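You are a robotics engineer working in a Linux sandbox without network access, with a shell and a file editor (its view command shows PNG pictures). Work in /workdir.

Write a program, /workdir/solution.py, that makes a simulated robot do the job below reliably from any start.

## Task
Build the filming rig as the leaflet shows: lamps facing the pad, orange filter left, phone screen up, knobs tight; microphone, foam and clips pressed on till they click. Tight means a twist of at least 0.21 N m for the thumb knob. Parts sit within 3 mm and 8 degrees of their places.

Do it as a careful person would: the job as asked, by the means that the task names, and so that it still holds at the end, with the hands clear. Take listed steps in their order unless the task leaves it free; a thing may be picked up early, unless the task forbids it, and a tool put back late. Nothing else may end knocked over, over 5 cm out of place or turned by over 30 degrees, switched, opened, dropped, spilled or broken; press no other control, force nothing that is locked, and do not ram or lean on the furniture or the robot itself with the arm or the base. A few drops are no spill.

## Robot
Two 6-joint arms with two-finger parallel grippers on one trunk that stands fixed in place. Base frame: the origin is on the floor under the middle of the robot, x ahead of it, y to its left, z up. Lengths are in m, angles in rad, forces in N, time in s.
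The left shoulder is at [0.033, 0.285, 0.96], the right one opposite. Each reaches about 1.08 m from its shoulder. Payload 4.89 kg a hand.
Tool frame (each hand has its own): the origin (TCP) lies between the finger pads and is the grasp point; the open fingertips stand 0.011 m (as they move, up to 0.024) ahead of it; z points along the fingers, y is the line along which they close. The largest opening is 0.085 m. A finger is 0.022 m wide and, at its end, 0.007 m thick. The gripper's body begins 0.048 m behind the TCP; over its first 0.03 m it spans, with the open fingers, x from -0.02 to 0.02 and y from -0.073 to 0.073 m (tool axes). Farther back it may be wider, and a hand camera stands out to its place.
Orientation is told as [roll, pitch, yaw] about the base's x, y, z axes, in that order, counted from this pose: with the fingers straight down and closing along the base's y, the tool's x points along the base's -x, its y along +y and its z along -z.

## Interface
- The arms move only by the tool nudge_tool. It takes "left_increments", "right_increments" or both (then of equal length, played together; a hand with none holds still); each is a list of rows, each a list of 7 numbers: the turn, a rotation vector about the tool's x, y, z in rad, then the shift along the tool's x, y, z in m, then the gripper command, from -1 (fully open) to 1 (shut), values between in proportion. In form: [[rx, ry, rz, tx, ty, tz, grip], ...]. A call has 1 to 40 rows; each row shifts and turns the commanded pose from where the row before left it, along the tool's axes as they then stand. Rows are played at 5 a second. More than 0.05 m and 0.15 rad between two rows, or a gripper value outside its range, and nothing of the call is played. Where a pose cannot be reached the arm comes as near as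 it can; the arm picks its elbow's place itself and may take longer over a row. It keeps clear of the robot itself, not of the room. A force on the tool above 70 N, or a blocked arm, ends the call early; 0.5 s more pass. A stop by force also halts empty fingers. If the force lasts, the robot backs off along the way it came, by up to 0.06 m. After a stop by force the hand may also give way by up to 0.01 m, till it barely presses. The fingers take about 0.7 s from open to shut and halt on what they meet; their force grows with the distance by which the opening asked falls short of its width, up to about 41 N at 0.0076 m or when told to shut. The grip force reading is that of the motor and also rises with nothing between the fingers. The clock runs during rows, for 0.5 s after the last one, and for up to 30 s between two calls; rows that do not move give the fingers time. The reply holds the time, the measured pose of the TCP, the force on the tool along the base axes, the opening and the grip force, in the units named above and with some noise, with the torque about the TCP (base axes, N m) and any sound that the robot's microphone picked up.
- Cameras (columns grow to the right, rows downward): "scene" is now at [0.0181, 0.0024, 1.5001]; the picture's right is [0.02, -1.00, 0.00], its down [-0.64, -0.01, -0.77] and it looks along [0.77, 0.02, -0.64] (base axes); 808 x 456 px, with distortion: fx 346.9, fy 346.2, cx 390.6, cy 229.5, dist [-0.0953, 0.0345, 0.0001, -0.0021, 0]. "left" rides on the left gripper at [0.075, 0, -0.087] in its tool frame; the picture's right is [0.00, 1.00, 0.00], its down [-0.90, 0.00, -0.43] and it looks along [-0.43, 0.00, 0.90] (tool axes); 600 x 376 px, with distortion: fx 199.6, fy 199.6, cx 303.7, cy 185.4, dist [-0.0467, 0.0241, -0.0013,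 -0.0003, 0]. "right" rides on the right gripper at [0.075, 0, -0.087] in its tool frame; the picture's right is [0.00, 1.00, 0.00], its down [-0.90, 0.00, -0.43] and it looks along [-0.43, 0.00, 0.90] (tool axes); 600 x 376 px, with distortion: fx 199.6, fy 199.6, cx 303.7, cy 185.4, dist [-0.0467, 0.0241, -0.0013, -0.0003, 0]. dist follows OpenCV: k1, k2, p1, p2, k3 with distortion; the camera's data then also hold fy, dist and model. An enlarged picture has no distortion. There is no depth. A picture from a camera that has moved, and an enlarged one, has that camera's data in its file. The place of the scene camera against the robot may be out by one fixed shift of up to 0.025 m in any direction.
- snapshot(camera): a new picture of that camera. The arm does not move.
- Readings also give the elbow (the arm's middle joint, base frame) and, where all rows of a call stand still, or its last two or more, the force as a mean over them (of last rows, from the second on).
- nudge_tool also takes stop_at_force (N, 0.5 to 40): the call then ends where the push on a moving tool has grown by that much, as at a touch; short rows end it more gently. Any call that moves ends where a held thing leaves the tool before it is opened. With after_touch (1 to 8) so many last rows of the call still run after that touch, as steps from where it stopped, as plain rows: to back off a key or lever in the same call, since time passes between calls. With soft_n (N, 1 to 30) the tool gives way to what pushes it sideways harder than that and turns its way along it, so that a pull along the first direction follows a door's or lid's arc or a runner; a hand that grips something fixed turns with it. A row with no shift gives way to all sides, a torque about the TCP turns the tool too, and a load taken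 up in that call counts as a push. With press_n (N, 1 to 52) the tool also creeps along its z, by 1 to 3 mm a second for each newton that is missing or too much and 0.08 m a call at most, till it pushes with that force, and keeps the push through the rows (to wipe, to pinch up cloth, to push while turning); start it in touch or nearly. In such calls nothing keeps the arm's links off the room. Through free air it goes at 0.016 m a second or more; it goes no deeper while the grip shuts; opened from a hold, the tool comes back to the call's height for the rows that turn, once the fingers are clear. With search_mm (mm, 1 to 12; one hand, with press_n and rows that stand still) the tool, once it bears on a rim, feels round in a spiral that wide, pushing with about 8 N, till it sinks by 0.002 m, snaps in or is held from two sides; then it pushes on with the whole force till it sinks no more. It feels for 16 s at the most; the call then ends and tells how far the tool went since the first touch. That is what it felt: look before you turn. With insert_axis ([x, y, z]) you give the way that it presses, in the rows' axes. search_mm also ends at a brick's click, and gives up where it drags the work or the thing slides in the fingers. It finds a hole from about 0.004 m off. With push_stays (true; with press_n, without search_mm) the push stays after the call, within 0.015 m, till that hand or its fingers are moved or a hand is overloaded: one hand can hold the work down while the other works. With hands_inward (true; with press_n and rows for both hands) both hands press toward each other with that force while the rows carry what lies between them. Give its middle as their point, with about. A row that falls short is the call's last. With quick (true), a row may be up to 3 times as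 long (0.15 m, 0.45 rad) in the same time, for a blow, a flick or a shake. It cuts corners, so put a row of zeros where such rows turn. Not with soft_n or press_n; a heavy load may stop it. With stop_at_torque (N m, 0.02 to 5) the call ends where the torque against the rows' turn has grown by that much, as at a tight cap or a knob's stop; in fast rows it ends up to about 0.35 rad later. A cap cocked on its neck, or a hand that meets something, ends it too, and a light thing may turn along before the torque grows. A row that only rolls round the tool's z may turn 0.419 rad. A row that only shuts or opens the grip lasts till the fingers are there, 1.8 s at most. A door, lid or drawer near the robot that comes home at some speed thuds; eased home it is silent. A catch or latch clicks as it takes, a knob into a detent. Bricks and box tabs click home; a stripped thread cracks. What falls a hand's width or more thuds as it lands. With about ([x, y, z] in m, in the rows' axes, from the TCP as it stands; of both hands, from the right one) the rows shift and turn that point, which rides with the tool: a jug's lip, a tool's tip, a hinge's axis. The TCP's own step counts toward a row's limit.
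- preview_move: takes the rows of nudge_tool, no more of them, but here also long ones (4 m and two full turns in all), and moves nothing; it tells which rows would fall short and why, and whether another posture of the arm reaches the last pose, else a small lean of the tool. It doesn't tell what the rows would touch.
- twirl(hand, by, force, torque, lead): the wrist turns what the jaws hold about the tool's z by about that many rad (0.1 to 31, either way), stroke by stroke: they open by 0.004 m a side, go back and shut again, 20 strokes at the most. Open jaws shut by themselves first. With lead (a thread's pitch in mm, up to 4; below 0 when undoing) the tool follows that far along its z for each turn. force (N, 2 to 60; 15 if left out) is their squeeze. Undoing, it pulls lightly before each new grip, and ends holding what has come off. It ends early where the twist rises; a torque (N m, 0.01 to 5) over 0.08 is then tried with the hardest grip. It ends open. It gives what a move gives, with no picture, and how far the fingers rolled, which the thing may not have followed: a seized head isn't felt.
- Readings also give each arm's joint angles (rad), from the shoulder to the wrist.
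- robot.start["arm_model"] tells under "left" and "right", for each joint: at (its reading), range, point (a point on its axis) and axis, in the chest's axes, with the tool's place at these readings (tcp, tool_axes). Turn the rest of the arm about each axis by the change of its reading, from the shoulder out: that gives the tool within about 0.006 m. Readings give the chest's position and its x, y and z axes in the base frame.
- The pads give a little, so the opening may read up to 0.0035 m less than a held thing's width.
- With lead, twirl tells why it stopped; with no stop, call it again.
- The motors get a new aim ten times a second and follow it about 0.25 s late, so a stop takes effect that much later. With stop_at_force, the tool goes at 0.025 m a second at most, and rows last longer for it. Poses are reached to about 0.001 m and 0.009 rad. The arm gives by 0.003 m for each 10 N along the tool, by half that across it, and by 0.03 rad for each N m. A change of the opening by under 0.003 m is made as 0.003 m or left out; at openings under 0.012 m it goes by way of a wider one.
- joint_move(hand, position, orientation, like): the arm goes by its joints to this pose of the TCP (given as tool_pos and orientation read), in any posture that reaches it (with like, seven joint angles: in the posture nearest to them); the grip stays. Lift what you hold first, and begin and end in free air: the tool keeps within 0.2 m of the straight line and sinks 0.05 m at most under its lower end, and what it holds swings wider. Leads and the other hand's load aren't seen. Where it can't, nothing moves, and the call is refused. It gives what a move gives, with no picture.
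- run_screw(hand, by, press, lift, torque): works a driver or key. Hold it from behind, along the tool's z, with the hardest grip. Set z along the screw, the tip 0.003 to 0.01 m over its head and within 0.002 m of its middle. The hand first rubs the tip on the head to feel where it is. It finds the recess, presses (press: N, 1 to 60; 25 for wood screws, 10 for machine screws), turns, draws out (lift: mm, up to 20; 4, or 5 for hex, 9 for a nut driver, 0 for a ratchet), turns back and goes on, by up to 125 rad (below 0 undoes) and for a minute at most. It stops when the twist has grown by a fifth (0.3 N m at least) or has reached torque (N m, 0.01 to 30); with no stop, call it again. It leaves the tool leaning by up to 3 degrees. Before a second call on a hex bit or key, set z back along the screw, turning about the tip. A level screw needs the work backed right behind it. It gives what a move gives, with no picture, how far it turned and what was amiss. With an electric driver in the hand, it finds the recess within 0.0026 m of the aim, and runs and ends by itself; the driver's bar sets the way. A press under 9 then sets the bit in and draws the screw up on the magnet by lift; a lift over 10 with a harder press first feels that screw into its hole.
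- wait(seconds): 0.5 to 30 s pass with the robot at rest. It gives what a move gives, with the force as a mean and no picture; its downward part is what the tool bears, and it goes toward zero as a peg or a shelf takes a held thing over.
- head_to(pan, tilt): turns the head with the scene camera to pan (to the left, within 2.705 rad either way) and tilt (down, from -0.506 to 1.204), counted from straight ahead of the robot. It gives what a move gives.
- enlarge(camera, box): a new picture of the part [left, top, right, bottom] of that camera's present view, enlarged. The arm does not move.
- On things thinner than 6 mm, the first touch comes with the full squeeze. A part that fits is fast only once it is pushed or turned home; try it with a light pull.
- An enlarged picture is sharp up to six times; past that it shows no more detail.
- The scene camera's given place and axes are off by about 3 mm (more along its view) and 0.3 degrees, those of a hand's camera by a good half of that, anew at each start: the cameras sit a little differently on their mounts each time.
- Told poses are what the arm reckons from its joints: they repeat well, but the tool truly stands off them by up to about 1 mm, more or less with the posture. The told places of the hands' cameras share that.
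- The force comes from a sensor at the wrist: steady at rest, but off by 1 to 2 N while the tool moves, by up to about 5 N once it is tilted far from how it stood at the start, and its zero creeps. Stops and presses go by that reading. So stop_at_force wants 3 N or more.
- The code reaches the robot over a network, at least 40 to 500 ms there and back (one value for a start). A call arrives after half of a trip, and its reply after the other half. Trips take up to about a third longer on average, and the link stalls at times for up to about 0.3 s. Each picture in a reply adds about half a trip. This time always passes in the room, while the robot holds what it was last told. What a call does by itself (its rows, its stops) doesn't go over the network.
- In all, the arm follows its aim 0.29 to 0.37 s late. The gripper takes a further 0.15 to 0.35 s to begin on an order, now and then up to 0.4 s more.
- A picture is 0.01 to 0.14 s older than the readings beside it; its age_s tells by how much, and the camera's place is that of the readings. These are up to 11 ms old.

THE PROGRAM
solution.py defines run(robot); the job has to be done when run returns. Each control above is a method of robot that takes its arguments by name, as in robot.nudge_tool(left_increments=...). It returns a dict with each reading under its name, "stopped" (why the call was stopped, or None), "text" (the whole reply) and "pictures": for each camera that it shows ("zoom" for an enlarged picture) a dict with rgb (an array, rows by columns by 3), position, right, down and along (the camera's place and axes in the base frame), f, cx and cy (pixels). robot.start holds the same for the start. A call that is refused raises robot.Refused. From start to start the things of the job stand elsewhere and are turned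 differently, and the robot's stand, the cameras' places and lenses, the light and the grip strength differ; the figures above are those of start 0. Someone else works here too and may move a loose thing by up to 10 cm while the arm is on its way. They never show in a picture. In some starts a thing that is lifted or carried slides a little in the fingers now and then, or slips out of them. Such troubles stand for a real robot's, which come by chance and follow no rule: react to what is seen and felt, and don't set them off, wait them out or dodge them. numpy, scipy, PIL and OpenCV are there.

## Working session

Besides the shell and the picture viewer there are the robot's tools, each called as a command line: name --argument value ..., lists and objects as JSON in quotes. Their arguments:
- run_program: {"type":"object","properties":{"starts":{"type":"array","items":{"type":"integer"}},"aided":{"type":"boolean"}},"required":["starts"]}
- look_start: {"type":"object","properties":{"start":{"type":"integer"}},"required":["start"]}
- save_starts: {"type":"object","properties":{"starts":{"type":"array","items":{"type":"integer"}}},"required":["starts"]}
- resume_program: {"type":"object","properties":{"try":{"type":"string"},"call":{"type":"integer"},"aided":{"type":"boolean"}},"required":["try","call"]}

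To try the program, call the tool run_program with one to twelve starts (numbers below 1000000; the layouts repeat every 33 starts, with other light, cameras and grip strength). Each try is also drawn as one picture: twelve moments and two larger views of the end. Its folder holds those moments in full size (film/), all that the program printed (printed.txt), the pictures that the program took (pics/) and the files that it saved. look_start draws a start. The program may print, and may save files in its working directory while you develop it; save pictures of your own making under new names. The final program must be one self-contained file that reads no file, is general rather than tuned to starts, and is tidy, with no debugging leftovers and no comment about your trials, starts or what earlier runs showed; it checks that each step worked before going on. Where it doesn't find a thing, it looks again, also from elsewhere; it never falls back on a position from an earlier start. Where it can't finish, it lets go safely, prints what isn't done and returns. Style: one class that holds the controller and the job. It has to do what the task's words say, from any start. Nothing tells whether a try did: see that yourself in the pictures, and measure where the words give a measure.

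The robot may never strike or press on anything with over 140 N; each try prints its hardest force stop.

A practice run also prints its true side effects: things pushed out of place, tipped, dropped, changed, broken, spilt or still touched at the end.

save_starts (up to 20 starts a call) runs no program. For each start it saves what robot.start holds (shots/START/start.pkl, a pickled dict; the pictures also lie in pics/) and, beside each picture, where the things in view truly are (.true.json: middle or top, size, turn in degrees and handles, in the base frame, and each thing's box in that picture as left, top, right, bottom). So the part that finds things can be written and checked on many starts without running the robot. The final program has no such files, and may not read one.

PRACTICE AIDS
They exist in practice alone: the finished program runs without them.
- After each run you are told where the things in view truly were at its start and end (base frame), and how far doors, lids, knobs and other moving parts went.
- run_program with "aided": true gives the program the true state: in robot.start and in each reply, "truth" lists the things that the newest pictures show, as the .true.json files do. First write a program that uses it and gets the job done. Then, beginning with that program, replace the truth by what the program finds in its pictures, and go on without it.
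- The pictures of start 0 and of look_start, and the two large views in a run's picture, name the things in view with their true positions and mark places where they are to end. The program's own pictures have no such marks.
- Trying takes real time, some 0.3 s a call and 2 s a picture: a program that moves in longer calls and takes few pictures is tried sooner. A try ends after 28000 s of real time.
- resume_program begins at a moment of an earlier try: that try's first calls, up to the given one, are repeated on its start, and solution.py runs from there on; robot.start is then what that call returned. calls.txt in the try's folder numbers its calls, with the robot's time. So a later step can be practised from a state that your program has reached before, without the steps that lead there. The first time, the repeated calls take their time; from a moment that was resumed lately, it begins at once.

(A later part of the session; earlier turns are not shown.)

```bash
cd /workdir && ls && ls runs | tail -8 && OMP_NUM_THREADS=1 python sm.py 024 200 60
```

```text
__pycache__
base0.py
build.py
caltest.py
data
dbg.py
dev.py
devsolution.py
ed.py
findtest.py
lg.sh
load.py
logs
measure.py
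mont.py
padfit.py
pics
plantest.py
runs
shots
showfit.py
sm.py
solution.py
src
src_bak_017
src_bak_019
src_bak_020
src_bak_021
src_bak_022
start0
tmp
tones.py
tri.py
util.py
022_start29
022_start3
022_start7
023_start11
024_start11
024_start26
024_start29
024_start3
== 024_start3 results 36 | 831 2228  1211 cpu 134 | The rig is built.
   51 [pad] play left 32 F [ 0.3 0.1 -0.2] open 43.7 stopped=stopped in row 32 (left hand): the held thing left the tool; the commanded pose is now the measured one
   52 [pad] TROUBLE it slipped out of the fingers
   88 [pad] stock pad at [731. -26. 762.] up [-0. 0. 1.] low 755.9 
   88 [pad] stock orange filter at [768. 278. 774.] up [ 0. -0. 1.] low 748.0 d [0. 0. 0.] r [0. 0. 0.]
   88 [pad] stock blue filter at [ 745. -278. 774.] up [-0. 0. 1.] low 748.0 d [0. 0. 0.] r [0. 0. 0.]
   88 [pad] stock clip at [897. 204. 757.] up [0. 0. 1.] low 748.1 d [51.6 1.4 0. ] r [0. 0. 1.5]
   116 [pad] IN short 4.2 off [-0.6 -0.2 4.2]
   117 [pad] IN searched short 2.1 off [-0.9 -1.2 2.1]
   162 [foam] play right 1 F [ 0.1 -0.5 -0.3] open 27.8 stopped=stopped in row 1 (right hand): the held thing left the tool; the commanded pose is now the measured one
   195 [left lamp] hold [0.98 0.98] d [-1.6 0. 0.4] r [-0. -0.3 0.1] open 40.0 1 
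   201 [left lamp] hold [0.99 0.61 0.68 0.98 0.99 0.72] d [ 0.5 -0.1 2.8] r [ 0.3 -7.7 0. ] open 40.0 4 SLID
   281 [left battery 4] PLAN left battery 4.87 left 2 tilt [29.54 60. ] w 26.70
   293 [left battery 4] PUT off [0.8 0.4 1.1] r [ 0.3 0.1 -0.1] F [-0.7 -2.4 1.4]
   335 [blue filter] hold [1. 0.67 1. 1. 0.79 0.97] d [-0.1 1.2 -0.5] r [-3.2 0.8 0.2] open 35.5 1 SLID
   345 [blue filter] IN short 36.8 off [-0.2 0.2 36.8]
   349 [blue filter] RESULT blue filter 1 0.72 [-2.59 -2.6 -1.98] 0.8 deg
   474 [bridge] host upright 2 support 0.86 d [ 0.21 -2.6 -0.52] r [-0.03 -0.03 0.08] lean [-0.13 0.23]
   499 [left knob] hold [0.95 0.95] d [-1.6 -0.2 -0.9] r [-0.1 0. -0. ] open 31.8 1 
   511 [left knob] IN short 5.3 off [ 0.5 -0.3 5.3]
   512 [left knob] IN searched short 5.1 off [ 3.1 -0.8 5.1]
   761 [phone] IN short 2.1 off [-0. 0.2 2.1]
   823 [left clip] RESULT pad 2 0.96 [ 0.2 -1.68 -0.09] 0.3 deg
   823 [left clip] RESULT microphone 2 0.00 [ 1.59 0.05 -0.12] 0.2 deg
   829 [left clip] RESULT left lamp 2 0.85 [ 1.12 -0.25 1.64] 1.0 deg
== 024_start11 results 35 | 742 1915  1082 cpu 125 | The rig is built.
   56 [pad] hold [0.98 0.98] d [ 0.2 -0.1 1.3] r [ 0.1 2.6 -0.1] open 58.0 4 
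   67 [pad] IN short 3.4 off [-0. 0.4 3.4]
   99 [microphone] IN short 13.2 off [-0.1 -1.4 13.2]
   180 [right lamp 2.0] hold [0.98 0.78 0.96 0.97 0.98 0.89] d [2.2 0.1 2.9] r [-0.3 3. -0.1] open 40.0 4 SLID
   184 [right lamp 2.0] PUT off [-0.3 0. -0. ] r [ 0.1 -0.1 -0.3] F [-0.2 -1. 3.3]
   186 [right lamp 2.0] TROUBLE it has to be gripped anew
   253 [right battery ] PLAN right battery 4.38 left 2 tilt [44.49 45. ] w 26.70
   265 [right battery ] PUT off [0.1 0.6 0.4] r [-0. 0.2 -0.2] F [1.1 1.4 1.4]
   293 [right battery] RESULT right battery 1 1.00 [-0.41 -0.05 -1.75] 0.2 deg
   659 [phone] IN short 2.5 off [0.2 0.1 2.5]
   705 [right clip] hold [1. 0.74 1. 0.86 0.74 0.55] d [-1.1 -0. -0.3] r [-0.1 2.1 0.1] open 70.7 1 SLID
   734 [right clip] RESULT microphone 2 0.00 [ 0.98 1.25 -0.62] 0.4 deg
   740 [right clip] RESULT foam 2 0.48 [ 0.04 -0.05 -0.28] 0.1 deg
   740 [right clip] RESULT right battery 2 0.92 [-0.66 -0.19 -2.48] 0.3 deg
   740 [right clip] RESULT orange filter 2 0.49 [ 0.49 0.12 -1.25] 0.2 deg
   740 [right clip] RESULT left upright 2 0.46 [ 0.07 0.12 -1.01] 0.5 deg
   740 [right clip] RESULT phone 2 0.91 [0.37 0.04 1.77] 0.2 deg
== 024_start26 results 68 | 1072 2894  1586 cpu 204 | The rig is built.
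   58 [pad] IN short 3.1 off [-0.1 -0.2 3.1]
   59 [pad] IN searched short 3.1 off [0.4 0.8 3.1]
   73 [pad] IN short 3.1 off [-0.1 0.5 3.1]
   74 [pad] IN searched short 3.2 off [-0. 1.1 3.2]
   88 [pad] IN short 5.2 off [0. 0.2 5.2]
   89 [pad] IN searched short 2.9 off [ 1.1 -0.3 2.9]
   139 [foam] hold [0.92 0.92] d [ 2. -0.1 1.1] r [ 0. 0.9 -0. ] open 26.2 1 
   180 [right lamp] IN short 18.0 off [ 0.1 18. 2.5]
   223 [left battery 4] PLAN left battery 4.85 left 2 tilt [30.11 60. ] w 26.70
   236 [left battery 4] hold [0.99 0.78 0.98 0.99 0.91 0.75] d [-1.8 0.1 1.8] r [-0. -2.3 -0.1] open 27.0 2 SLID
   238 [left battery 4] PUT off [-0.5 0. -0.4] r [-0. 0.2 -0.1] F [-0.9 -2.4 1.3]
   273 [right battery ] PLAN right battery 4.28 left 2 tilt [44.96 45. ] w 26.70
   277 [right battery ] pick battery left gap 46.7 support 1.00 d [1. 2.6 0.3] r [ 0.1 -0.1 -0. ]
   287 [right battery ] PUT off [-0.8 -0.3 0.8] r [-0.2 0.2 -0.1] F [-0.7 -1. 3.4]
   298 [right battery] pick battery left gap 30.8 support 1.00 d [-0.9 2.8 0.1] r [-0. -0. -0.1]
   350 [blue filter] pick blue filter left gap 54.9 support 0.95 d [-0.2 2.8 -0. ] r [-0.1 -0. 0.2]
   438 [bridge 6.62 le] PLAN bridge 6.62 left 2 tilt [0.41 0. ] w 62.80
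   450 [bridge 6.62 le] PUT off [-0.5 0.1 0.3] r [-0. 0.4 0.1] F [-0.3 0.2 -0.7]
   464 [bridge 3.05 le] play left 9 F [-0.6 0.3 -1.2] open 52.4 stopped=stopped in row 9 (left hand): the held thing left the tool; the commanded pose is now the measured one
   465 [bridge 3.05 le] TROUBLE it slipped out of the fingers
   502 [bridge 3.05 le] base 0.68 d [-0.3 -1.2 -0. ] r [-0. -0. 0.6] at [911. 161. 761.] up [0. 0.01 1. ] low 739.9
   502 [bridge 3.05 le] RESULT right lamp 2 0.58 [-1.05 1.12 0.53] 1.3 deg
   502 [bridge 3.05 le] RESULT left upright 2 0.78 [ 0.54 0.37 -2.05] 0.5 deg
   502 [bridge 3.05 le] stock bridge at [738. 138. 740.] up [-0. -0. -1.] low 734.0 
   514 [bridge 3.01 le] hold [0.98 0.88 0.86 0.87 0.86 0.85] d [ 2.1 -0.1 0.6] r [-0.1 0.1 0.2] open 10.3 1 
   523 [bridge 3.01 le] host upright 2 support 0.91 d [-2.76 1.13 -0.39] r [-0.11 -0.07 0.01] lean [-0.22 -0.01]
   543 [left knob] pick knob left gap 51.8 support 0.98 d [ 2.7 0.4 -0.1] r [-0. 0. -0.1]
   663 [right knob] pick knob left gap 51.8 support 0.82 d [ 0.9 2.8 -0.2] r [ 0.1 0. -0. ]
   668 [right knob] hold [0.89 0.77 0.89 0.88 0.83 0.79] d [ 0.4 -0. 1.1] r [-0.3 2.3 0.1] open 30.8 1 SLID
   836 [phone 2.84 lef] IN short 8.0 off [0.6 0.1 8. ]
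   837 [phone 2.84 lef] IN searched short 5.0 off [ 3.9 -0. 5. ]
   851 [phone 2.84 lef] IN short 9.6 off [0.2 0. 9.6]
   852 [phone 2.84 lef] IN searched short 4.2 off [ 3.2 -2.5 4.2]
   861 [phone 2.84 lef] IN short 6.3 off [-0. -0.3 6.3]
   862 [phone 2.84 lef] IN searched short 4.3 off [3.6 0.9 4.3]
   869 [phone 2.84 lef] hold [0.94 0.94] d [-0.6 -0.6 3. ] r [0.1 0.5 0. ] open 55.9 3 
   879 [phone 2.84 lef] IN short 5.2 off [-0.6 0.1 5.2]
   883 [phone 2.84 lef] RESULT phone 1 1.00 [ 3.27 0.61 -0.33] 1.3 deg
   889 [phone 2.84 lef] RESULT phone 3 0.78 [-0.2 -0.11 2.01] 1.7 deg
   907 [left clip] hold [1. 0.76 0.74 1. 0.88 0.9 ] d [-1.2 -0. -1.3] r [ 0.1 -17.1 0.1] open 70.7 4 SLID
   920 [left clip] TROUBLE the fingers can't get at it
   956 [left clip] base 0.64 d [-0.7 0.4 -0. ] r [-0. -0. 0.1] at [911. 161. 761.] up [0. 0.01 1. ] low 740.0
   956 [left clip] RESULT microphone 2 0.00 [0.38 0.02 0.37] 0.9 deg
   962 [left clip] RESULT foam 2 0.00 [ 0.24 0.64 -0.46] 0.3 deg
   968 [left clip] RESULT foam 3 0.00 [ 0.24 0.64 -0.46] 0.3 deg
   968 [left clip] RESULT right lamp 2 0.62 [0.67 1.65 1.52] 1.8 deg
   968 [left clip] RESULT right battery 2 0.59 [ 0.24 -0.22 -0.95] 0.3 deg
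   968 [left clip] RESULT orange filter 2 0.81 [ 0.58 -1.8 -0.96] 0.8 deg
   968 [left clip] RESULT right upright 2 0.27 [ 0.24 -0.25 -1.07] 0.6 deg
   974 [left clip] RESULT bridge 2 0.61 [-0.35 0.91 -1.2 ] 0.7 deg
   974 [left clip] RESULT right knob 2 0.61 [0.88 3.15 0. ] 0.4 deg
   974 [left clip] RESULT phone 2 0.57 [ 0.16 -1.35 0.98] 1.5 deg
   1045 [right clip] base 0.69 d [-1. -0.4 0. ] r [ 0. 0. -0.1] at [909. 161. 761.] up [0. 0. 1.] low 740.3
   1045 [right clip] RESULT microphone 2 0.00 [ 0.12 -0.16 0.04] 0.5 deg
   1052 [right clip] RESULT right lamp 2 0.71 [-1.01 1.96 1.7 ] 1.2 deg
   1052 [right clip] RESULT right battery 2 1.00 [-0.45 -0.6 -1.89] 0.3 deg
   1052 [right clip] RESULT left upright 2 0.56 [ 0.28 1.29 -1.31] 0.3 deg
   1052 [right clip] RESULT right upright 2 0.00 [ 0.33 -0.41 -1.07] 0.6 deg
   1058 [right clip] RESULT bridge 2 0.79 [-1.87 -0.63 0.31] 1.2 deg
   1058 [right clip] RESULT left knob 2 0.31 [ 0.53 0.71 -0.59] 0.2 deg
   ... 2 more
== 024_start29 results 44 | 570 1531  878 cpu 188 | Not done, as no grip serves: bridge, left knob, right knob, phone, left clip, right clip.
   49 [pad] TROUBLE the fingers met something on their way
   99 [microphone] IN short 13.5 off [-1. 0.5 13.5]
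   110 [foam 4.06 righ] PLAN foam 4.06 right 2 tilt [ 8.35 60.5 ] w 30.00
   128 [foam 4.06 righ] PUT off [ 0. -2. -0.7] r [ 0.1 -0.1 -0.2] F [-1.1 -0.7 2.3]
   291 [orange filter] hold [0.99 0.75 0.99 0.99 0.96 0.7 ] d [-0.3 0.9 -0.1] r [-2.3 -1.5 0.2] open 35.3 1 SLID
   328 [blue filter] hold [0.97 0.69 0.95 0.97 0.94 0.96] d [1. 0.9 0.5] r [-2.9 0.4 0.2] open 35.7 1 SLID
   342 [blue filter] IN short 35.8 off [-0.7 -0.8 35.8]
   382 [right upright] RESULT right upright 1 0.91 [-0.04 -0.47 -2.1 ] 0.4 deg
   411 [left upright] RESULT left upright 1 0.82 [ 0.37 -0.44 -2.05] 0.5 deg
   416 [left upright] TROUBLE no grip serves
   431 [bridge] play left 34 F [-0.2 0.5 -0.5] open 46.4 stopped=stopped in row 24 (left hand): the held thing left the tool; the commanded pose is now the measured one heard=thud
   432 [bridge] TROUBLE it slipped out of the fingers
   468 [bridge] base 0.65 d [ 0.8 0.2 -0. ] r [-0. -0. 0.] at [778. 44. 764.] up [ 0. -0. 1.] low 743.7
   468 [bridge] RESULT foam 2 0.95 [-0.61 -0.92 -1.63] 0.4 deg
   468 [bridge] RESULT left upright 2 0.66 [-0.07 1.56 -2.2 ] 1.9 deg
   468 [bridge] RESULT right upright 2 0.83 [-0.07 -0.26 -2.01] 0.2 deg
   468 [bridge] stock bridge at [722. 68. 808.] up [ 0.12 0.96 -0.26] low 768.4 
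   468 [bridge] stock knob at [ 801. -103. 757.] up [-0. -0. -1.] low 748.0 d [0. 0. 0.] r [0. 0. 0.]
   472 [bridge] inspect bridge support 0.74 of [0.46 0.74 0.74 0.61] [0.25 0.53 0.53 0.43] d [ -6.4 0.9 -11.9] r [ 7.6 -14.2 -2.2] at [716. 69. 796.] up [-0.16 0.95 -0.27] low 754.0
   472 [bridge] TROUBLE no grip serves
   508 [bridge] base 0.69 d [0.4 0. 0. ] r [ 0. -0. -0.5] at [778. 44. 764.] up [ 0. -0. 1.] low 743.6
   508 [bridge] RESULT microphone 2 0.92 [1.69 0.3 0.28] 0.1 deg
   508 [bridge] RESULT foam 2 0.73 [-0.92 -0.99 -2.83] 0.5 deg
   508 [bridge] RESULT right upright 2 0.74 [-0.21 -0.48 -2.02] 0.4 deg
   508 [bridge] stock bridge at [716. 69. 796.] up [-0.16 0.95 -0.27] low 754.0 d [0. 0. 0.] r [0. 0. 0.]
   508 [bridge] stock knob at [ 802. -105. 755.] up [ 0.83 -0.02 0.55] low 740.4 d [ 1. -2. -2.1] r [ 94.3 86.6 -37.9]
   512 [bridge] TROUBLE no grip serves
   516 [bridge] TROUBLE no grip serves
   520 [bridge] TROUBLE no grip serves
   556 [bridge] RESULT pad 2 0.90 [-1.2 0.12 -2.16] 0.4 deg
   556 [bridge] RESULT microphone 2 0.59 [1.75 0. 0.22] 0.2 deg
   556 [bridge] RESULT foam 2 0.84 [-0.73 -0.86 -2.03] 0.5 deg
   556 [bridge] RESULT right lamp 2 0.73 [-1.11 0.62 2.81] 0.3 deg
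   560 [bridge] TROUBLE no grip serves
   564 [bridge] TROUBLE no grip serves
   568 [bridge] TROUBLE no grip serves
```

```bash
cd /workdir && cat src/m_class.py
```

```text
# ---------------------------------------------------------------- the robot and its job

ON_TABLE = [0.004, 0.004, 0.0005, 0.001, 0.001, 0.02]
PARKED = {name: pose((0.4, -0.45 * side, 1.16), DOWN) for name, side in SIDE.items()}
OVERHEAD = {name: pose((0.65, -0.2 * side, 1.15), DOWN) for name, side in SIDE.items()}


class Trouble(Exception):
    """Something did not work out; look tells whether things may lie otherwise than thought."""

    def __init__(self, reason, look=True):
        super().__init__(reason)
        self.look = look


class RigBuilder:
    """Controls the robot and does the job."""

    def __init__(self, robot):
        self.robot, self.reply = robot, robot.start
        self.kinds, self.models = part_kinds(), fixture_shapes()
        self.things = [Record(kind=kind, shape=kind.shape, pose=None, support=0.0, host=None, hint=None, misses=[], pressed=False)
                       for kind in self.kinds.values() for _ in range(kind.count)]
        self.fixtures, self.decoys, self.hands = [], [], {}
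        self.wall, self.steps, self.base = 0.65, leaflet_steps(), None
        self.clicks, self.surveys, self.mishaps, self.stale = 0, 0, 0, True
        for name in SIDE:
            hand = self.hands[name] = Record(name=name, gap=FULL_OPEN, load=None, views=[], retreat=[], calibrated=False, lens=robot.start["pictures"][name])
            hand.aim = self.measured(hand)
            hand.mount = hand.told_mount = inv(hand.aim) @ told_pose(hand.lens)

    # ------------------------------------------------------------ moving

    def reading(self, hand, name):
        return np.array(self.reply[f"{hand.name}_{name}"], float)

    def measured(self, hand):
        turn = Rotation.from_euler("xyz", self.reading(hand, "orientation")).as_matrix()
        return pose(self.reading(hand, "tool_pos"), turn @ DOWN)

    def play(self, hand, poses, rest=2, **options):
        """Sends the hand through the poses and lets it come to rest. Tells whether it went all the way.

        The robot takes rows to four decimals, so each row makes up for the rounding of those before it.
        """
        chain, rows = [hand.aim], []
        for T in poses:
            step = inv(chain[-1]) @ T
            rows.append(np.r_[rotvec(step[:3, :3]), step[:3, 3]].round(4))
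            chain.append(chain[-1] @ pose(rows[-1][3:], rot(rows[-1][:3])))
        rows = np.c_[rows + [np.zeros(6)] * rest, np.full(len(rows) + rest, 1 - 2 * hand.gap / FULL_OPEN)]
        for chunk in np.array_split(rows, -(-len(rows) // 40)):
            self.reply = self.robot.nudge_tool(**{hand.name + "_increments": chunk.tolist()}, **options)
            self.clicks += any(sound in str(self.reply.get("heard")) for sound in ("click", "snap"))
            log("   play", hand.name, len(chunk), options, brief(self, hand, chain[-1]))  #D
            stop = self.reply["stopped"] or ("out of reach" if "out of reach" in self.reply["text"] else "")
            if stop:
                break
        here = self.measured(hand)
        if "as far along as the tool got" in stop:
            way = path(chain[:1] + chain, 0.1 * MM)
            hand.aim = way[np.linalg.norm(inv(here) @ way - np.eye(4), axis=1).dot([0.05, 0.05, 0.05, 1]).argmin()]
        else:
            hand.aim = here if stop or "press_n" in options else chain[-1]
        if "left the tool" in stop and hand.load and len(poses):
            self.play(hand, [], 5)
            self.check_grip(hand)
            raise Trouble("it slipped in the fingers", look=False)
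        return not stop and np.linalg.norm(here[:3, 3] - chain[-1][:3, 3]) < 4 * MM

    def reckon(self, hand):
        """In free air, takes up what the aim has strayed from the arm beyond the arm's own scatter."""
        here = self.measured(hand)
        shift, turn = here[:3, 3] - hand.aim[:3, 3], rotvec(here[:3, :3] @ hand.aim[:3, :3].T)
        hand.aim = pose(here[:3, 3] - np.clip(shift, -0.4 * MM, 0.4 * MM), rot(-np.clip(turn, -0.004, 0.004)) @ here[:3, :3])

    def settle(self, hand, goal, back, tip=0 * Z, within=0.2 * MM):
        """Brings the given point of the tool exactly onto the line that leads back from a near goal.

        Each move ends a little off in a way of its own, so it is repeated till one ends well.
        """
        self.play(hand, line(hand.aim, goal, 0.004), 3)
        self.reckon(hand)
        for number in range(10):
            miss = place(self.measured(hand), tip) - place(goal, tip)
            miss -= unit(back) * (miss @ unit(back))
            log("   settle", 1000 * miss)  #D
            if np.linalg.norm(miss) < within * (1 + 0.1 * number):
                break
            hand.aim = shifted(hand.aim, miss * (0.4 if number else 0.2))
            self.play(hand, [shifted(goal, 1.2 * MM * (unit(back) - unit(miss))), goal], 3)

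    def creep(self, hand, goal, force, step):
        """Goes straight to the goal in steps of that length, but stops at a touch. Tells whether it got there."""
        return self.play(hand, line(hand.aim, goal, step), stop_at_force=force)

    def set_gap(self, hand, gap):
        hand.gap = float(np.clip(gap, 0, FULL_OPEN))
        self.play(hand, [], 1)

    def opening(self, hand):
        return float(np.clip(self.reading(hand, "opening"), 0, FULL_OPEN))

    def obstacles(self, without=None):
        return [thing for thing in self.things + self.fixtures
                if thing is not without and thing.pose is not None and not self.holder(thing)]

    def loose(self):
        return [thing for thing in self.things[1:] if thing.host is None]

    def clearance(self, hand, poses, balls, obstacles=None, far=0.03, passing=False):
        """For each pose, how near the arm and the balls that ride on its tool come to anything, counted up to far.

        In passing the arm may use some of the berth that is given to the wall.
        """
        links = arm_at(hand.name, joints_of(hand.name, poses)[0])[1]
        points = np.concatenate([place(poses, balls[:, :3]), links], 1)
        radii = np.r_[balls[:, 3], np.full(links.shape[1], LINK_RADIUS)]
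        gaps = np.minimum((np.minimum(points[..., 2] - TABLE, self.wall + 0.03 * passing - points[..., 1]) - radii).min(1), far)
        lows, highs = (points - radii[:, None]).min(1) - far, (points + radii[:, None]).max(1) + far
        for thing in [self.idle_arm(hand)] + (self.obstacles() if obstacles is None else obstacles):
            corners = place(thing.pose, thing.shape.corners)
            near = (lows < corners.max(0)).all(1) & (highs > corners.min(0)).all(1) & (gaps > -0.005)
            gaps[near] = np.minimum(gaps[near], gap_to(thing.shape, thing.pose, points[near], radii, far).min(1))
        return gaps

    def idle_arm(self, hand):
        """The room that the other arm takes up while it waits."""
        return Record(shape=self.models["arm"], pose=shifted(PARKED[hand.name], -2 * PARKED[hand.name][1, 3] * Y))

    def outline(self, hand):
        """Balls that cover the hand as it is now, with what it holds."""
        balls = hand_balls(self.opening(hand))
        return np.vstack([balls, part_balls(hand.load.shape, hand.hold)]) if hand.load else balls

    def route(self, hand, goal):
        """A way to the goal that rises, swings over all things and sinks again; None if there is none."""
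        balls = self.outline(hand)

        def room(poses):
            return self.clearance(hand, poses, balls, passing=True)

        def ramps(T):
            least = min(room(T[None])[0] - 1.5 * MM, 10 * MM)
            for height in (0, 0.03, 0.07, 0.12, 0.18, 0.26):
                poses = np.concatenate([T[None], line(T, raised(hand.name, T, height), 0.025)]) if height else T[None]
                if room(poses).min() >= least:
                    yield height, poses

        if np.abs(inv(hand.aim) @ goal - np.eye(4)).max() < 0.2:
            straight = np.concatenate([hand.aim[None], line(hand.aim, goal, 0.005)])
            gaps = room(straight)
            if gaps.min() > min(gaps[0], gaps[-1], 8 * MM) - MM and reach_room(hand.name, straight).min() > 0:
                return line(hand.aim, goal, 0.015)
        pairs = sorted(product(ramps(hand.aim), ramps(goal)), key=lambda pair: pair[0][0] + pair[1][0])
        for stops, ((_, up), (_, down)) in product(([], [OVERHEAD[hand.name]]), pairs):
            stops = [up[-1], *stops, down[-1]]
            across = np.concatenate([up[-1:]] + [swing(hand.name, A, B) for A, B in zip(stops, stops[1:])])
            if (place(across, balls[:, :3])[..., 2] - balls[:, 3]).min() > TABLE + 0.065 and room(across).min() > 0.018:
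                return np.concatenate([up[1:], across[1:], down[::-1][1:]])
        return None

    def clear_way(self, hand):
        """Takes the other hand out of this one's way."""
        for other in self.hands.values():
            if other is not hand and np.linalg.norm(other.aim[:3, 3] - PARKED[other.name][:3, 3]) > 0.02:
                self.follow(other, PARKED[other.name])

    def travel(self, hand, goal):
        """Takes the hand to the goal through free air."""
        self.clear_way(hand)
        self.follow(hand, goal)

    def follow(self, hand, goal):
        way = self.route(hand, goal)
        if way is None:
            raise Trouble("no free way for the arm")
        self.play(hand, way)
        if self.reply["stopped"] or np.linalg.norm(self.measured(hand)[:3, 3] - goal[:3, 3]) > 0.015:
            raise Trouble("the arm was held up on its way")
        self.reckon(hand)

    # ------------------------------------------------------------ looking

    def blockers(self, hand, tool, past_load=True):
        """What is in the way of the hand's camera: fingers, palm and the held part."""
        gap = self.opening(hand)
        found = [(self.models["finger"], tool @ pose((0, side * gap / 2, tip_reach(gap)), rot(Z * np.pi * (side < 0))))
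                 for side in (-1, 1)] + [(self.models["palm"], tool)]
        return found + [(hand.load.shape, tool @ hand.hold)] if past_load and hand.load else found

    def window(self, hand, tool, point, radius):
        """The middle and half the size of the part of the camera's picture that shows the surroundings of a point."""
        lens = hand.lens
        seen = place(inv(tool @ hand.mount), point)
        ray = seen[:2] / seen[2]
        middle = lens["f"] * ray * (1 + lens["dist"][0] * (ray @ ray) + lens["dist"][1] * (ray @ ray) ** 2)
        size = np.array(lens["rgb"].shape[1::-1])
        half = size / 2 * np.clip(2 * lens["f"] * radius / seen[2] / size[1], 0.167, 1)
        return np.clip(middle + [lens["cx"], lens["cy"]], half, size - half), half

    def imagine(self, hand, tool, point, radius):
        """The view, without its picture, that shoot would give from that pose of the tool."""
        lens, (middle, half) = hand.lens, self.window(hand, tool, point, radius)
        zoom = len(lens["rgb"]) / 2 / half[1]
        return Record(rgb=lens["rgb"], pose=tool @ hand.mount, f=zoom * lens["f"], blockers=self.blockers(hand, tool),
                      centre=zoom * ([lens["cx"], lens["cy"]] - middle + half))

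    def shoot(self, hand, point, radius, past_load=True):
        """An enlarged picture of the surroundings of a point, from where the hand is."""
        middle, half = self.window(hand, hand.aim, point, radius)
        picture = self.robot.enlarge(camera=hand.name, box=np.r_[middle - half, middle + half].tolist())["pictures"]["zoom"]
        tool = told_pose(picture) @ inv(hand.told_mount)
        view = make_view(picture, tool @ hand.mount, self.blockers(hand, tool, past_load))
        view.tool = tool
        return view

    def calibrate(self, hand):
        """Finds how the hand's camera really sits, from where it sees the open fingertips."""
        view = self.shoot(hand, place(hand.aim, -0.002 * Z), 0.04)
        view.blockers = []
        T, support = refine(self.models["fingertips"], view.tool, [view], [0.0025] * 3 + [0.004] * 3)
        log("calibrate", hand.name, support, 1000 * (inv(T) @ view.pose - hand.mount)[:3, 3])  #D
        if support > 0.6:
            hand.mount = inv(T) @ view.pose
        return support > 0.6

    def vantages(self, hand, point, distance, sight, upright=0.0):
        """Tool poses from which the camera sees the point along about that sight, best first.

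        With upright the picture's long side is kept across the table.
        """
        leans = [rot(np.radians(lean) * rot(Z * np.radians(way)) @ X)
                 for lean in (0, 10, 20, 30, 40, 50) for way in (range(0, 360, 30) if lean else [0])]
        ray = hand.mount[:3, :3] @ unit(np.array([0, -0.33, 1]))
        spins = rot(np.radians(np.arange(0, 360, 20))[:, None] * Z) @ DOWN @ turn_onto(ray, Z)
        poses = np.tile(np.eye(4), (len(leans) * len(spins), 1, 1))
        poses[:, :3, :3] = (np.array(leans)[:, None] @ spins).reshape(-1, 3, 3)
        sights = poses[:, :3, :3] @ ray
        poses[:, :3, 3] = point - distance * sights - poses[:, :3, :3] @ hand.mount[:3, 3]
        journey = np.abs(joints_of(hand.name, poses)[0] - joints_of(hand.name, hand.aim)[0]).max(1)
        cost = angle(sights, sight) + 0.1 * journey + upright * np.abs(poses[:, 0, 1])
        order = np.argsort(cost)
        poses = poses[order[reach_room(hand.name, poses[order]) > 0.005]]
        for batch in np.array_split(poses, len(poses) // 40 + 1):
            yield from batch[self.clearance(hand, batch, self.outline(hand)) > 0.02]

    def survey(self):
        """Overlapping pictures of the whole working area, each time from other places."""
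        views, sight = [], -Z + 0.25 * min(self.surveys, 1) * rot(2.4 * self.surveys * Z) @ X
        self.surveys += 1
        for name, columns in (("right", (-0.44, -0.2, 0.04)), ("left", (0.27, 0.5))):
            hand = self.hands[name]
            for row, x in enumerate((0.66, 0.82, 0.98)):
                for y in columns[::(-1) ** row]:
                    views += self.look(hand, np.array([x, y, TABLE]), 0.14, 0.4, sight, 0.7)
        return views

    def look(self, hand, point, radius, distance, sight, upright=0.0):
        """A list with a picture of that place, if the hand can get a view of it."""
        for goal in islice(self.vantages(hand, point, distance, sight, upright), 6):
            if self.route(hand, goal) is not None:
                self.travel(hand, goal)
                hand.calibrated = hand.calibrated or self.calibrate(hand)
                return [self.shoot(hand, point, radius)]
        return []

    def find_furniture(self, views):
        """Finds the trays and the leaflet, and from them the table's front edge, the wall and where the holders have their parts."""
        for name, side in SIDE.items():
            shape, T = self.models[name + " tray"], tray_pose(views, np.array([0.83, 0.06 - 0.305 * side, TABLE]))
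            T = refine(shape, T, views, [0.002, 0.002, 1e-5, 1e-5, 1e-5, 0.01])[0]
            self.fixtures.append(Record(shape=shape, pose=T))
        left, right = (tray.pose for tray in self.fixtures)
        self.middle = (left[:3, 3] + right[:3, 3]) / 2
        self.front, self.wall = self.middle[0] - 0.195, self.middle[1] + 0.61
        self.fixtures.append(Record(shape=self.models["leaflet"], pose=leaflet_pose(views, self.middle)))
        self.area = self.middle[:2] + [[-0.24, -0.62], [0.28, 0.6]]
        holders = {"upright": [left @ pose((0.12, -0.1, 0.008)), right @ pose((0.12, 0.1, 0.008))],
                   "microphone": [right @ pose((0.11, -0.09, 0.008))],
                   "orange filter": [left @ pose((-0.035, -0.015, 0.008), rot(Z * np.pi / 2))],
                   "blue filter": [right @ pose((-0.035, 0.015, 0.008), rot(Z * np.pi / 2))]}
        for thing in self.things:
            if thing.kind.name in holders:
                thing.pose = holders[thing.kind.name].pop()

    def mask(self, views, things):
        """Marks what these things and the wall hide in the views; parts may lie on the plates of trays and base."""
        beyond = [np.array(list(product(xs, ys, [0]))) for xs, ys in (((-0.4, 0, 0.4), (0.635, 0.9)), ((-0.5, -0.2), (0.4, 0.9)))]
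        for view in views:
            cover(view, beyond, pose(self.middle))
            for thing in things:
                cover(view, thing.shape.solids[int(thing.shape.radius > 0.15):] or thing.shape.solids, thing.pose)

    def take_stock(self):
        """Looks the whole table over and finds the base and all loose parts, the most telling ones first."""
        views = self.survey()
        if not self.fixtures:
            self.find_furniture(views)
        self.mask(views, self.fixtures)
        self.find_base(views)
        self.check_rig()
        bare = copies(views)
        self.mask(views, [self.base] + [thing for thing in self.things if thing.host])
        doubtful = []
        for thing in [thing for thing in self.loose() if not self.holder(thing)]:
            fit = self.recheck(thing, bare if self.aloft(thing) else views)
            if fit[1] > 0.45:
                self.mask(views, [thing])
            else:
                doubtful.append((thing, fit))
                thing.pose = None
        for thing, (T, score) in doubtful:
            if thing.kind.name == "lamp" and self.surveys == 1:
                for view in views:
                    cover(view, self.base.shape.solids, self.base.pose)
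            thing.pose = self.find(thing, views, bare, [] if T is None else [(T, score + 0.21)])
            log("stock", thing.kind.name, "" if thing.pose is None else lying(thing.pose, thing.shape), "" if T is None or thing.pose is None else moved(T, thing.pose, thing.shape))  #D
            self.mask(views, [thing] * (thing.pose is not None))
        show("survey", views, [(t.shape, t.pose) for t in self.obstacles() if hasattr(t, "kind")])  #D
        self.stale = False

    def recheck(self, thing, views):
        """The pose of a loose part near where it was last seen, and its merit."""
        if thing.pose is None:
            return None, 0.0
        views = showing(views, thing.shape, thing.pose)
        T, support = refine(thing.shape, thing.pose, views, [0.002, 0.002, 0.0005, 0.02, 0.02, 0.03], self.others(thing))
        log("  recheck", thing.kind.name, "%.2f %.2f" % (support, merit(thing.shape, T, views, support)), moved(thing.pose, T, thing.shape))  #D
        return thing.pose, merit(thing.shape, T, views, support)

    def find(self, thing, views, bare, fits):
        """The likeliest pose of a loose part, of the given fits and those that the views suggest; None if there is none.

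        The bare views also show what lies on the rig.
        """
        kind, shape = thing.kind, thing.shape

        def score(fit):
            middle = place(fit[0], shape.middle)
            taken = any(np.linalg.norm(place(other.pose, other.shape.middle) - middle) < 0.012 for other in self.obstacles(thing))
            return fit[1] - taken - (middle[0] < self.front - 0.025) - 0.15 * sum(name == kind.name and np.linalg.norm(point - middle) < 0.015 for name, point in self.decoys)

        spots = [spot for tone in kind.tones for spot in likely_spots(views, tone, 0.8 * shape.radius, self.area, 4)]
        if spots:
            fits.append(search(kind, views, spots))
        if thing.hint is not None and max(map(score, fits), default=0) < 0.6:
            spots += [spot for tone in kind.tones for spot in likely_spots(bare, tone, 0.8 * shape.radius, thing.hint[:2] + [[-0.1], [0.1]], 2)]
            spreads = [0.005 + 0.3 * shape.radius] * len(spots) + [0.01, 0.03, 0.03, 0.06, 0.06]
            fits += [rummage(kind, bare, spots + 5 * [thing.hint], spreads, ground) for ground in self.reliefs(thing)]
            fits += [self.recheck(Record(**{**vars(thing), "pose": self.seat(spot)[0]}), bare)
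                     for spot in self.next_step() if spot.kind == kind.name and spot.part is None]
        log("  shares", np.array([fit[1] for fit in fits]), np.array([score(fit) for fit in fits]))  #D
        return max((fit for fit in fits if score(fit) > 0.2), key=score, default=(None, 0))[0]

    def reliefs(self, thing):
        """What the part may have come to rest on: the low things alone and, if there are any, the high ones too."""
        things = [other for other in self.obstacles(thing) if other is not self.fixtures[2]]
        low = [other for other in things if other.pose[2, 3] < TABLE + 0.1]
        return [relief(low)] + [relief(things)] * (len(low) < len(things))

    def aloft(self, thing):
        """Whether a loose part was last seen on top of something."""
        return thing.pose is not None and place(thing.pose, thing.shape.corners)[:, 2].min() > MAT + 0.016

    def rig_shape(self):
        """The base with all that is built on it, as one shape."""
        base = self.things[0]
        solids = [(place(inv(base.pose) @ thing.pose, points), tone) for thing in self.things if thing.host
                  for points, tone in zip(thing.shape.solids, thing.shape.tones)]
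        return make_shape(list(zip(base.shape.solids, base.shape.tones)) + solids, pitch=4) if solids else base.shape

    def find_base(self, views):
        """Finds the base roughly, with what is built on it."""
        base = self.things[0]
        rig = Record(**{**vars(base.kind), "shape": self.rig_shape()})
        if self.base is None:
            base.pose = search(rig, views, likely_spots(views, "slate", 0.13, self.area, 4) or [self.middle])[0]
        else:
            fits = [refine(rig.shape, guess, views, ON_TABLE)
                    for guess in (base.pose, search(rig, views, [place(base.pose, rig.shape.middle)], 8)[0])]
            log("rig", np.array([fit[1] for fit in fits]), moved(base.pose, fits[1][0], base.shape))  #D
            self.relocate(base, fits[int(fits[1][1] > fits[0][1] + 0.1)][0])

    def check_rig(self):
        """Takes a close look at the base and what is built on it. Parts that have left their places count as loose again."""
        base, shape, first = self.things[0], self.rig_shape(), self.steps[0][0]
        point = place(base.pose, shape.middle)
        views = self.look_around(self.nearest_hand(point), point, 0.14, 0.23 + shape.high[2], 2, 0.3)
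        T, support = refine(shape, base.pose, views, ON_TABLE)
        log("base", support, moved(base.pose, T, base.shape), lying(T, base.shape)); show("base", views, [(shape, T)])  #D
        if support < 0.5:
            raise Trouble("the base can't be found")
        self.relocate(base, T)
        self.base, first.part, first.fast = base, base, True
        for spot in [spot for step in self.steps[1:] for spot in step if spot.part]:
            if any(support.part is None for support in [spot.host] + spot.posts) or not self.confirm(spot.part, spot, views, 4.5 * MM):
                spot.part.host, spot.part.hint = None, spot.part.pose[:3, 3].copy()
                spot.part, spot.fast = None, False
            elif self.slid_out(spot):
                spot.fast = False

    def others(self, thing):
        """The things around this one, as they may hide it."""
        return [(other.shape, other.pose) for other in self.obstacles(thing)]

    def look_around(self, hand, point, radius, distance, count, lean=0.45):
        """Pictures of a place from several sides, which change with each mishap."""
        outward = unit((point - SHOULDER * [1, SIDE[hand.name], 1]) * [1, 1, 0])
        views = [view for way in np.linspace(-1.3, 1.3, count) + 0.9 * self.mishaps
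                 for view in self.look(hand, point, radius, distance, rot(lean * np.cross(rot(way * Z) @ outward, Z)) @ -Z)]
        if not views:
            raise Trouble("the cameras can't get a view of it")
        return views

    def nearest_hand(self, point):
        return self.hands["left" if point[1] > 0 else "right"]

    def inspect(self, thing):
        """Looks closely at a loose part and finds how it lies."""
        shape, point = thing.shape, place(thing.pose, thing.shape.middle)
        views = self.look_around(self.nearest_hand(point), point, shape.radius + 0.015, max(0.19, 2 * shape.radius + 0.03), 2)

        def fitted(guess):
            T, support = refine(shape, guess, views, [0.002] * 3 + [0.03] * 3, self.others(thing))
            return merit(shape, T, views, support), support, T

        fits = [fitted(thing.pose)]
        if not self.aloft(thing):
            masked = copies(views)
            self.mask(masked, [other for other in self.obstacles(thing) if other.shape.high[2] < 0.1])
            fits.append(fitted(search(thing.kind, masked, [point], 3)[0]))
        if max(fit[1] for fit in fits) < 0.75:
            fits += [fitted(T) for T in wander(shape, thing.pose, views, pose(point), [0.006] * 3 + [0.2] * 3)]
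        if max(fit[1] for fit in fits) < 0.7:
            fits += [fitted(rummage(thing.kind, views, [point], [0.3 * shape.radius], ground)[0]) for ground in self.reliefs(thing)]
        score, thing.support, T = max(fits, key=lambda fit: fit[0])
        log("inspect", thing.kind.name, "support %.2f of" % thing.support, np.array([f[1] for f in fits]), np.array([f[0] for f in fits]), moved(thing.pose, T, shape), lying(T, shape)); show("inspect", views, [(shape, T)])  #D
        if thing.support < 0.5 or score < 0.45 - 0.03 * self.mishaps:
            self.decoys.append((thing.kind.name, point))
            thing.pose, thing.hint = None, point
            raise Trouble("it is not where it was")
        thing.pose = T
```

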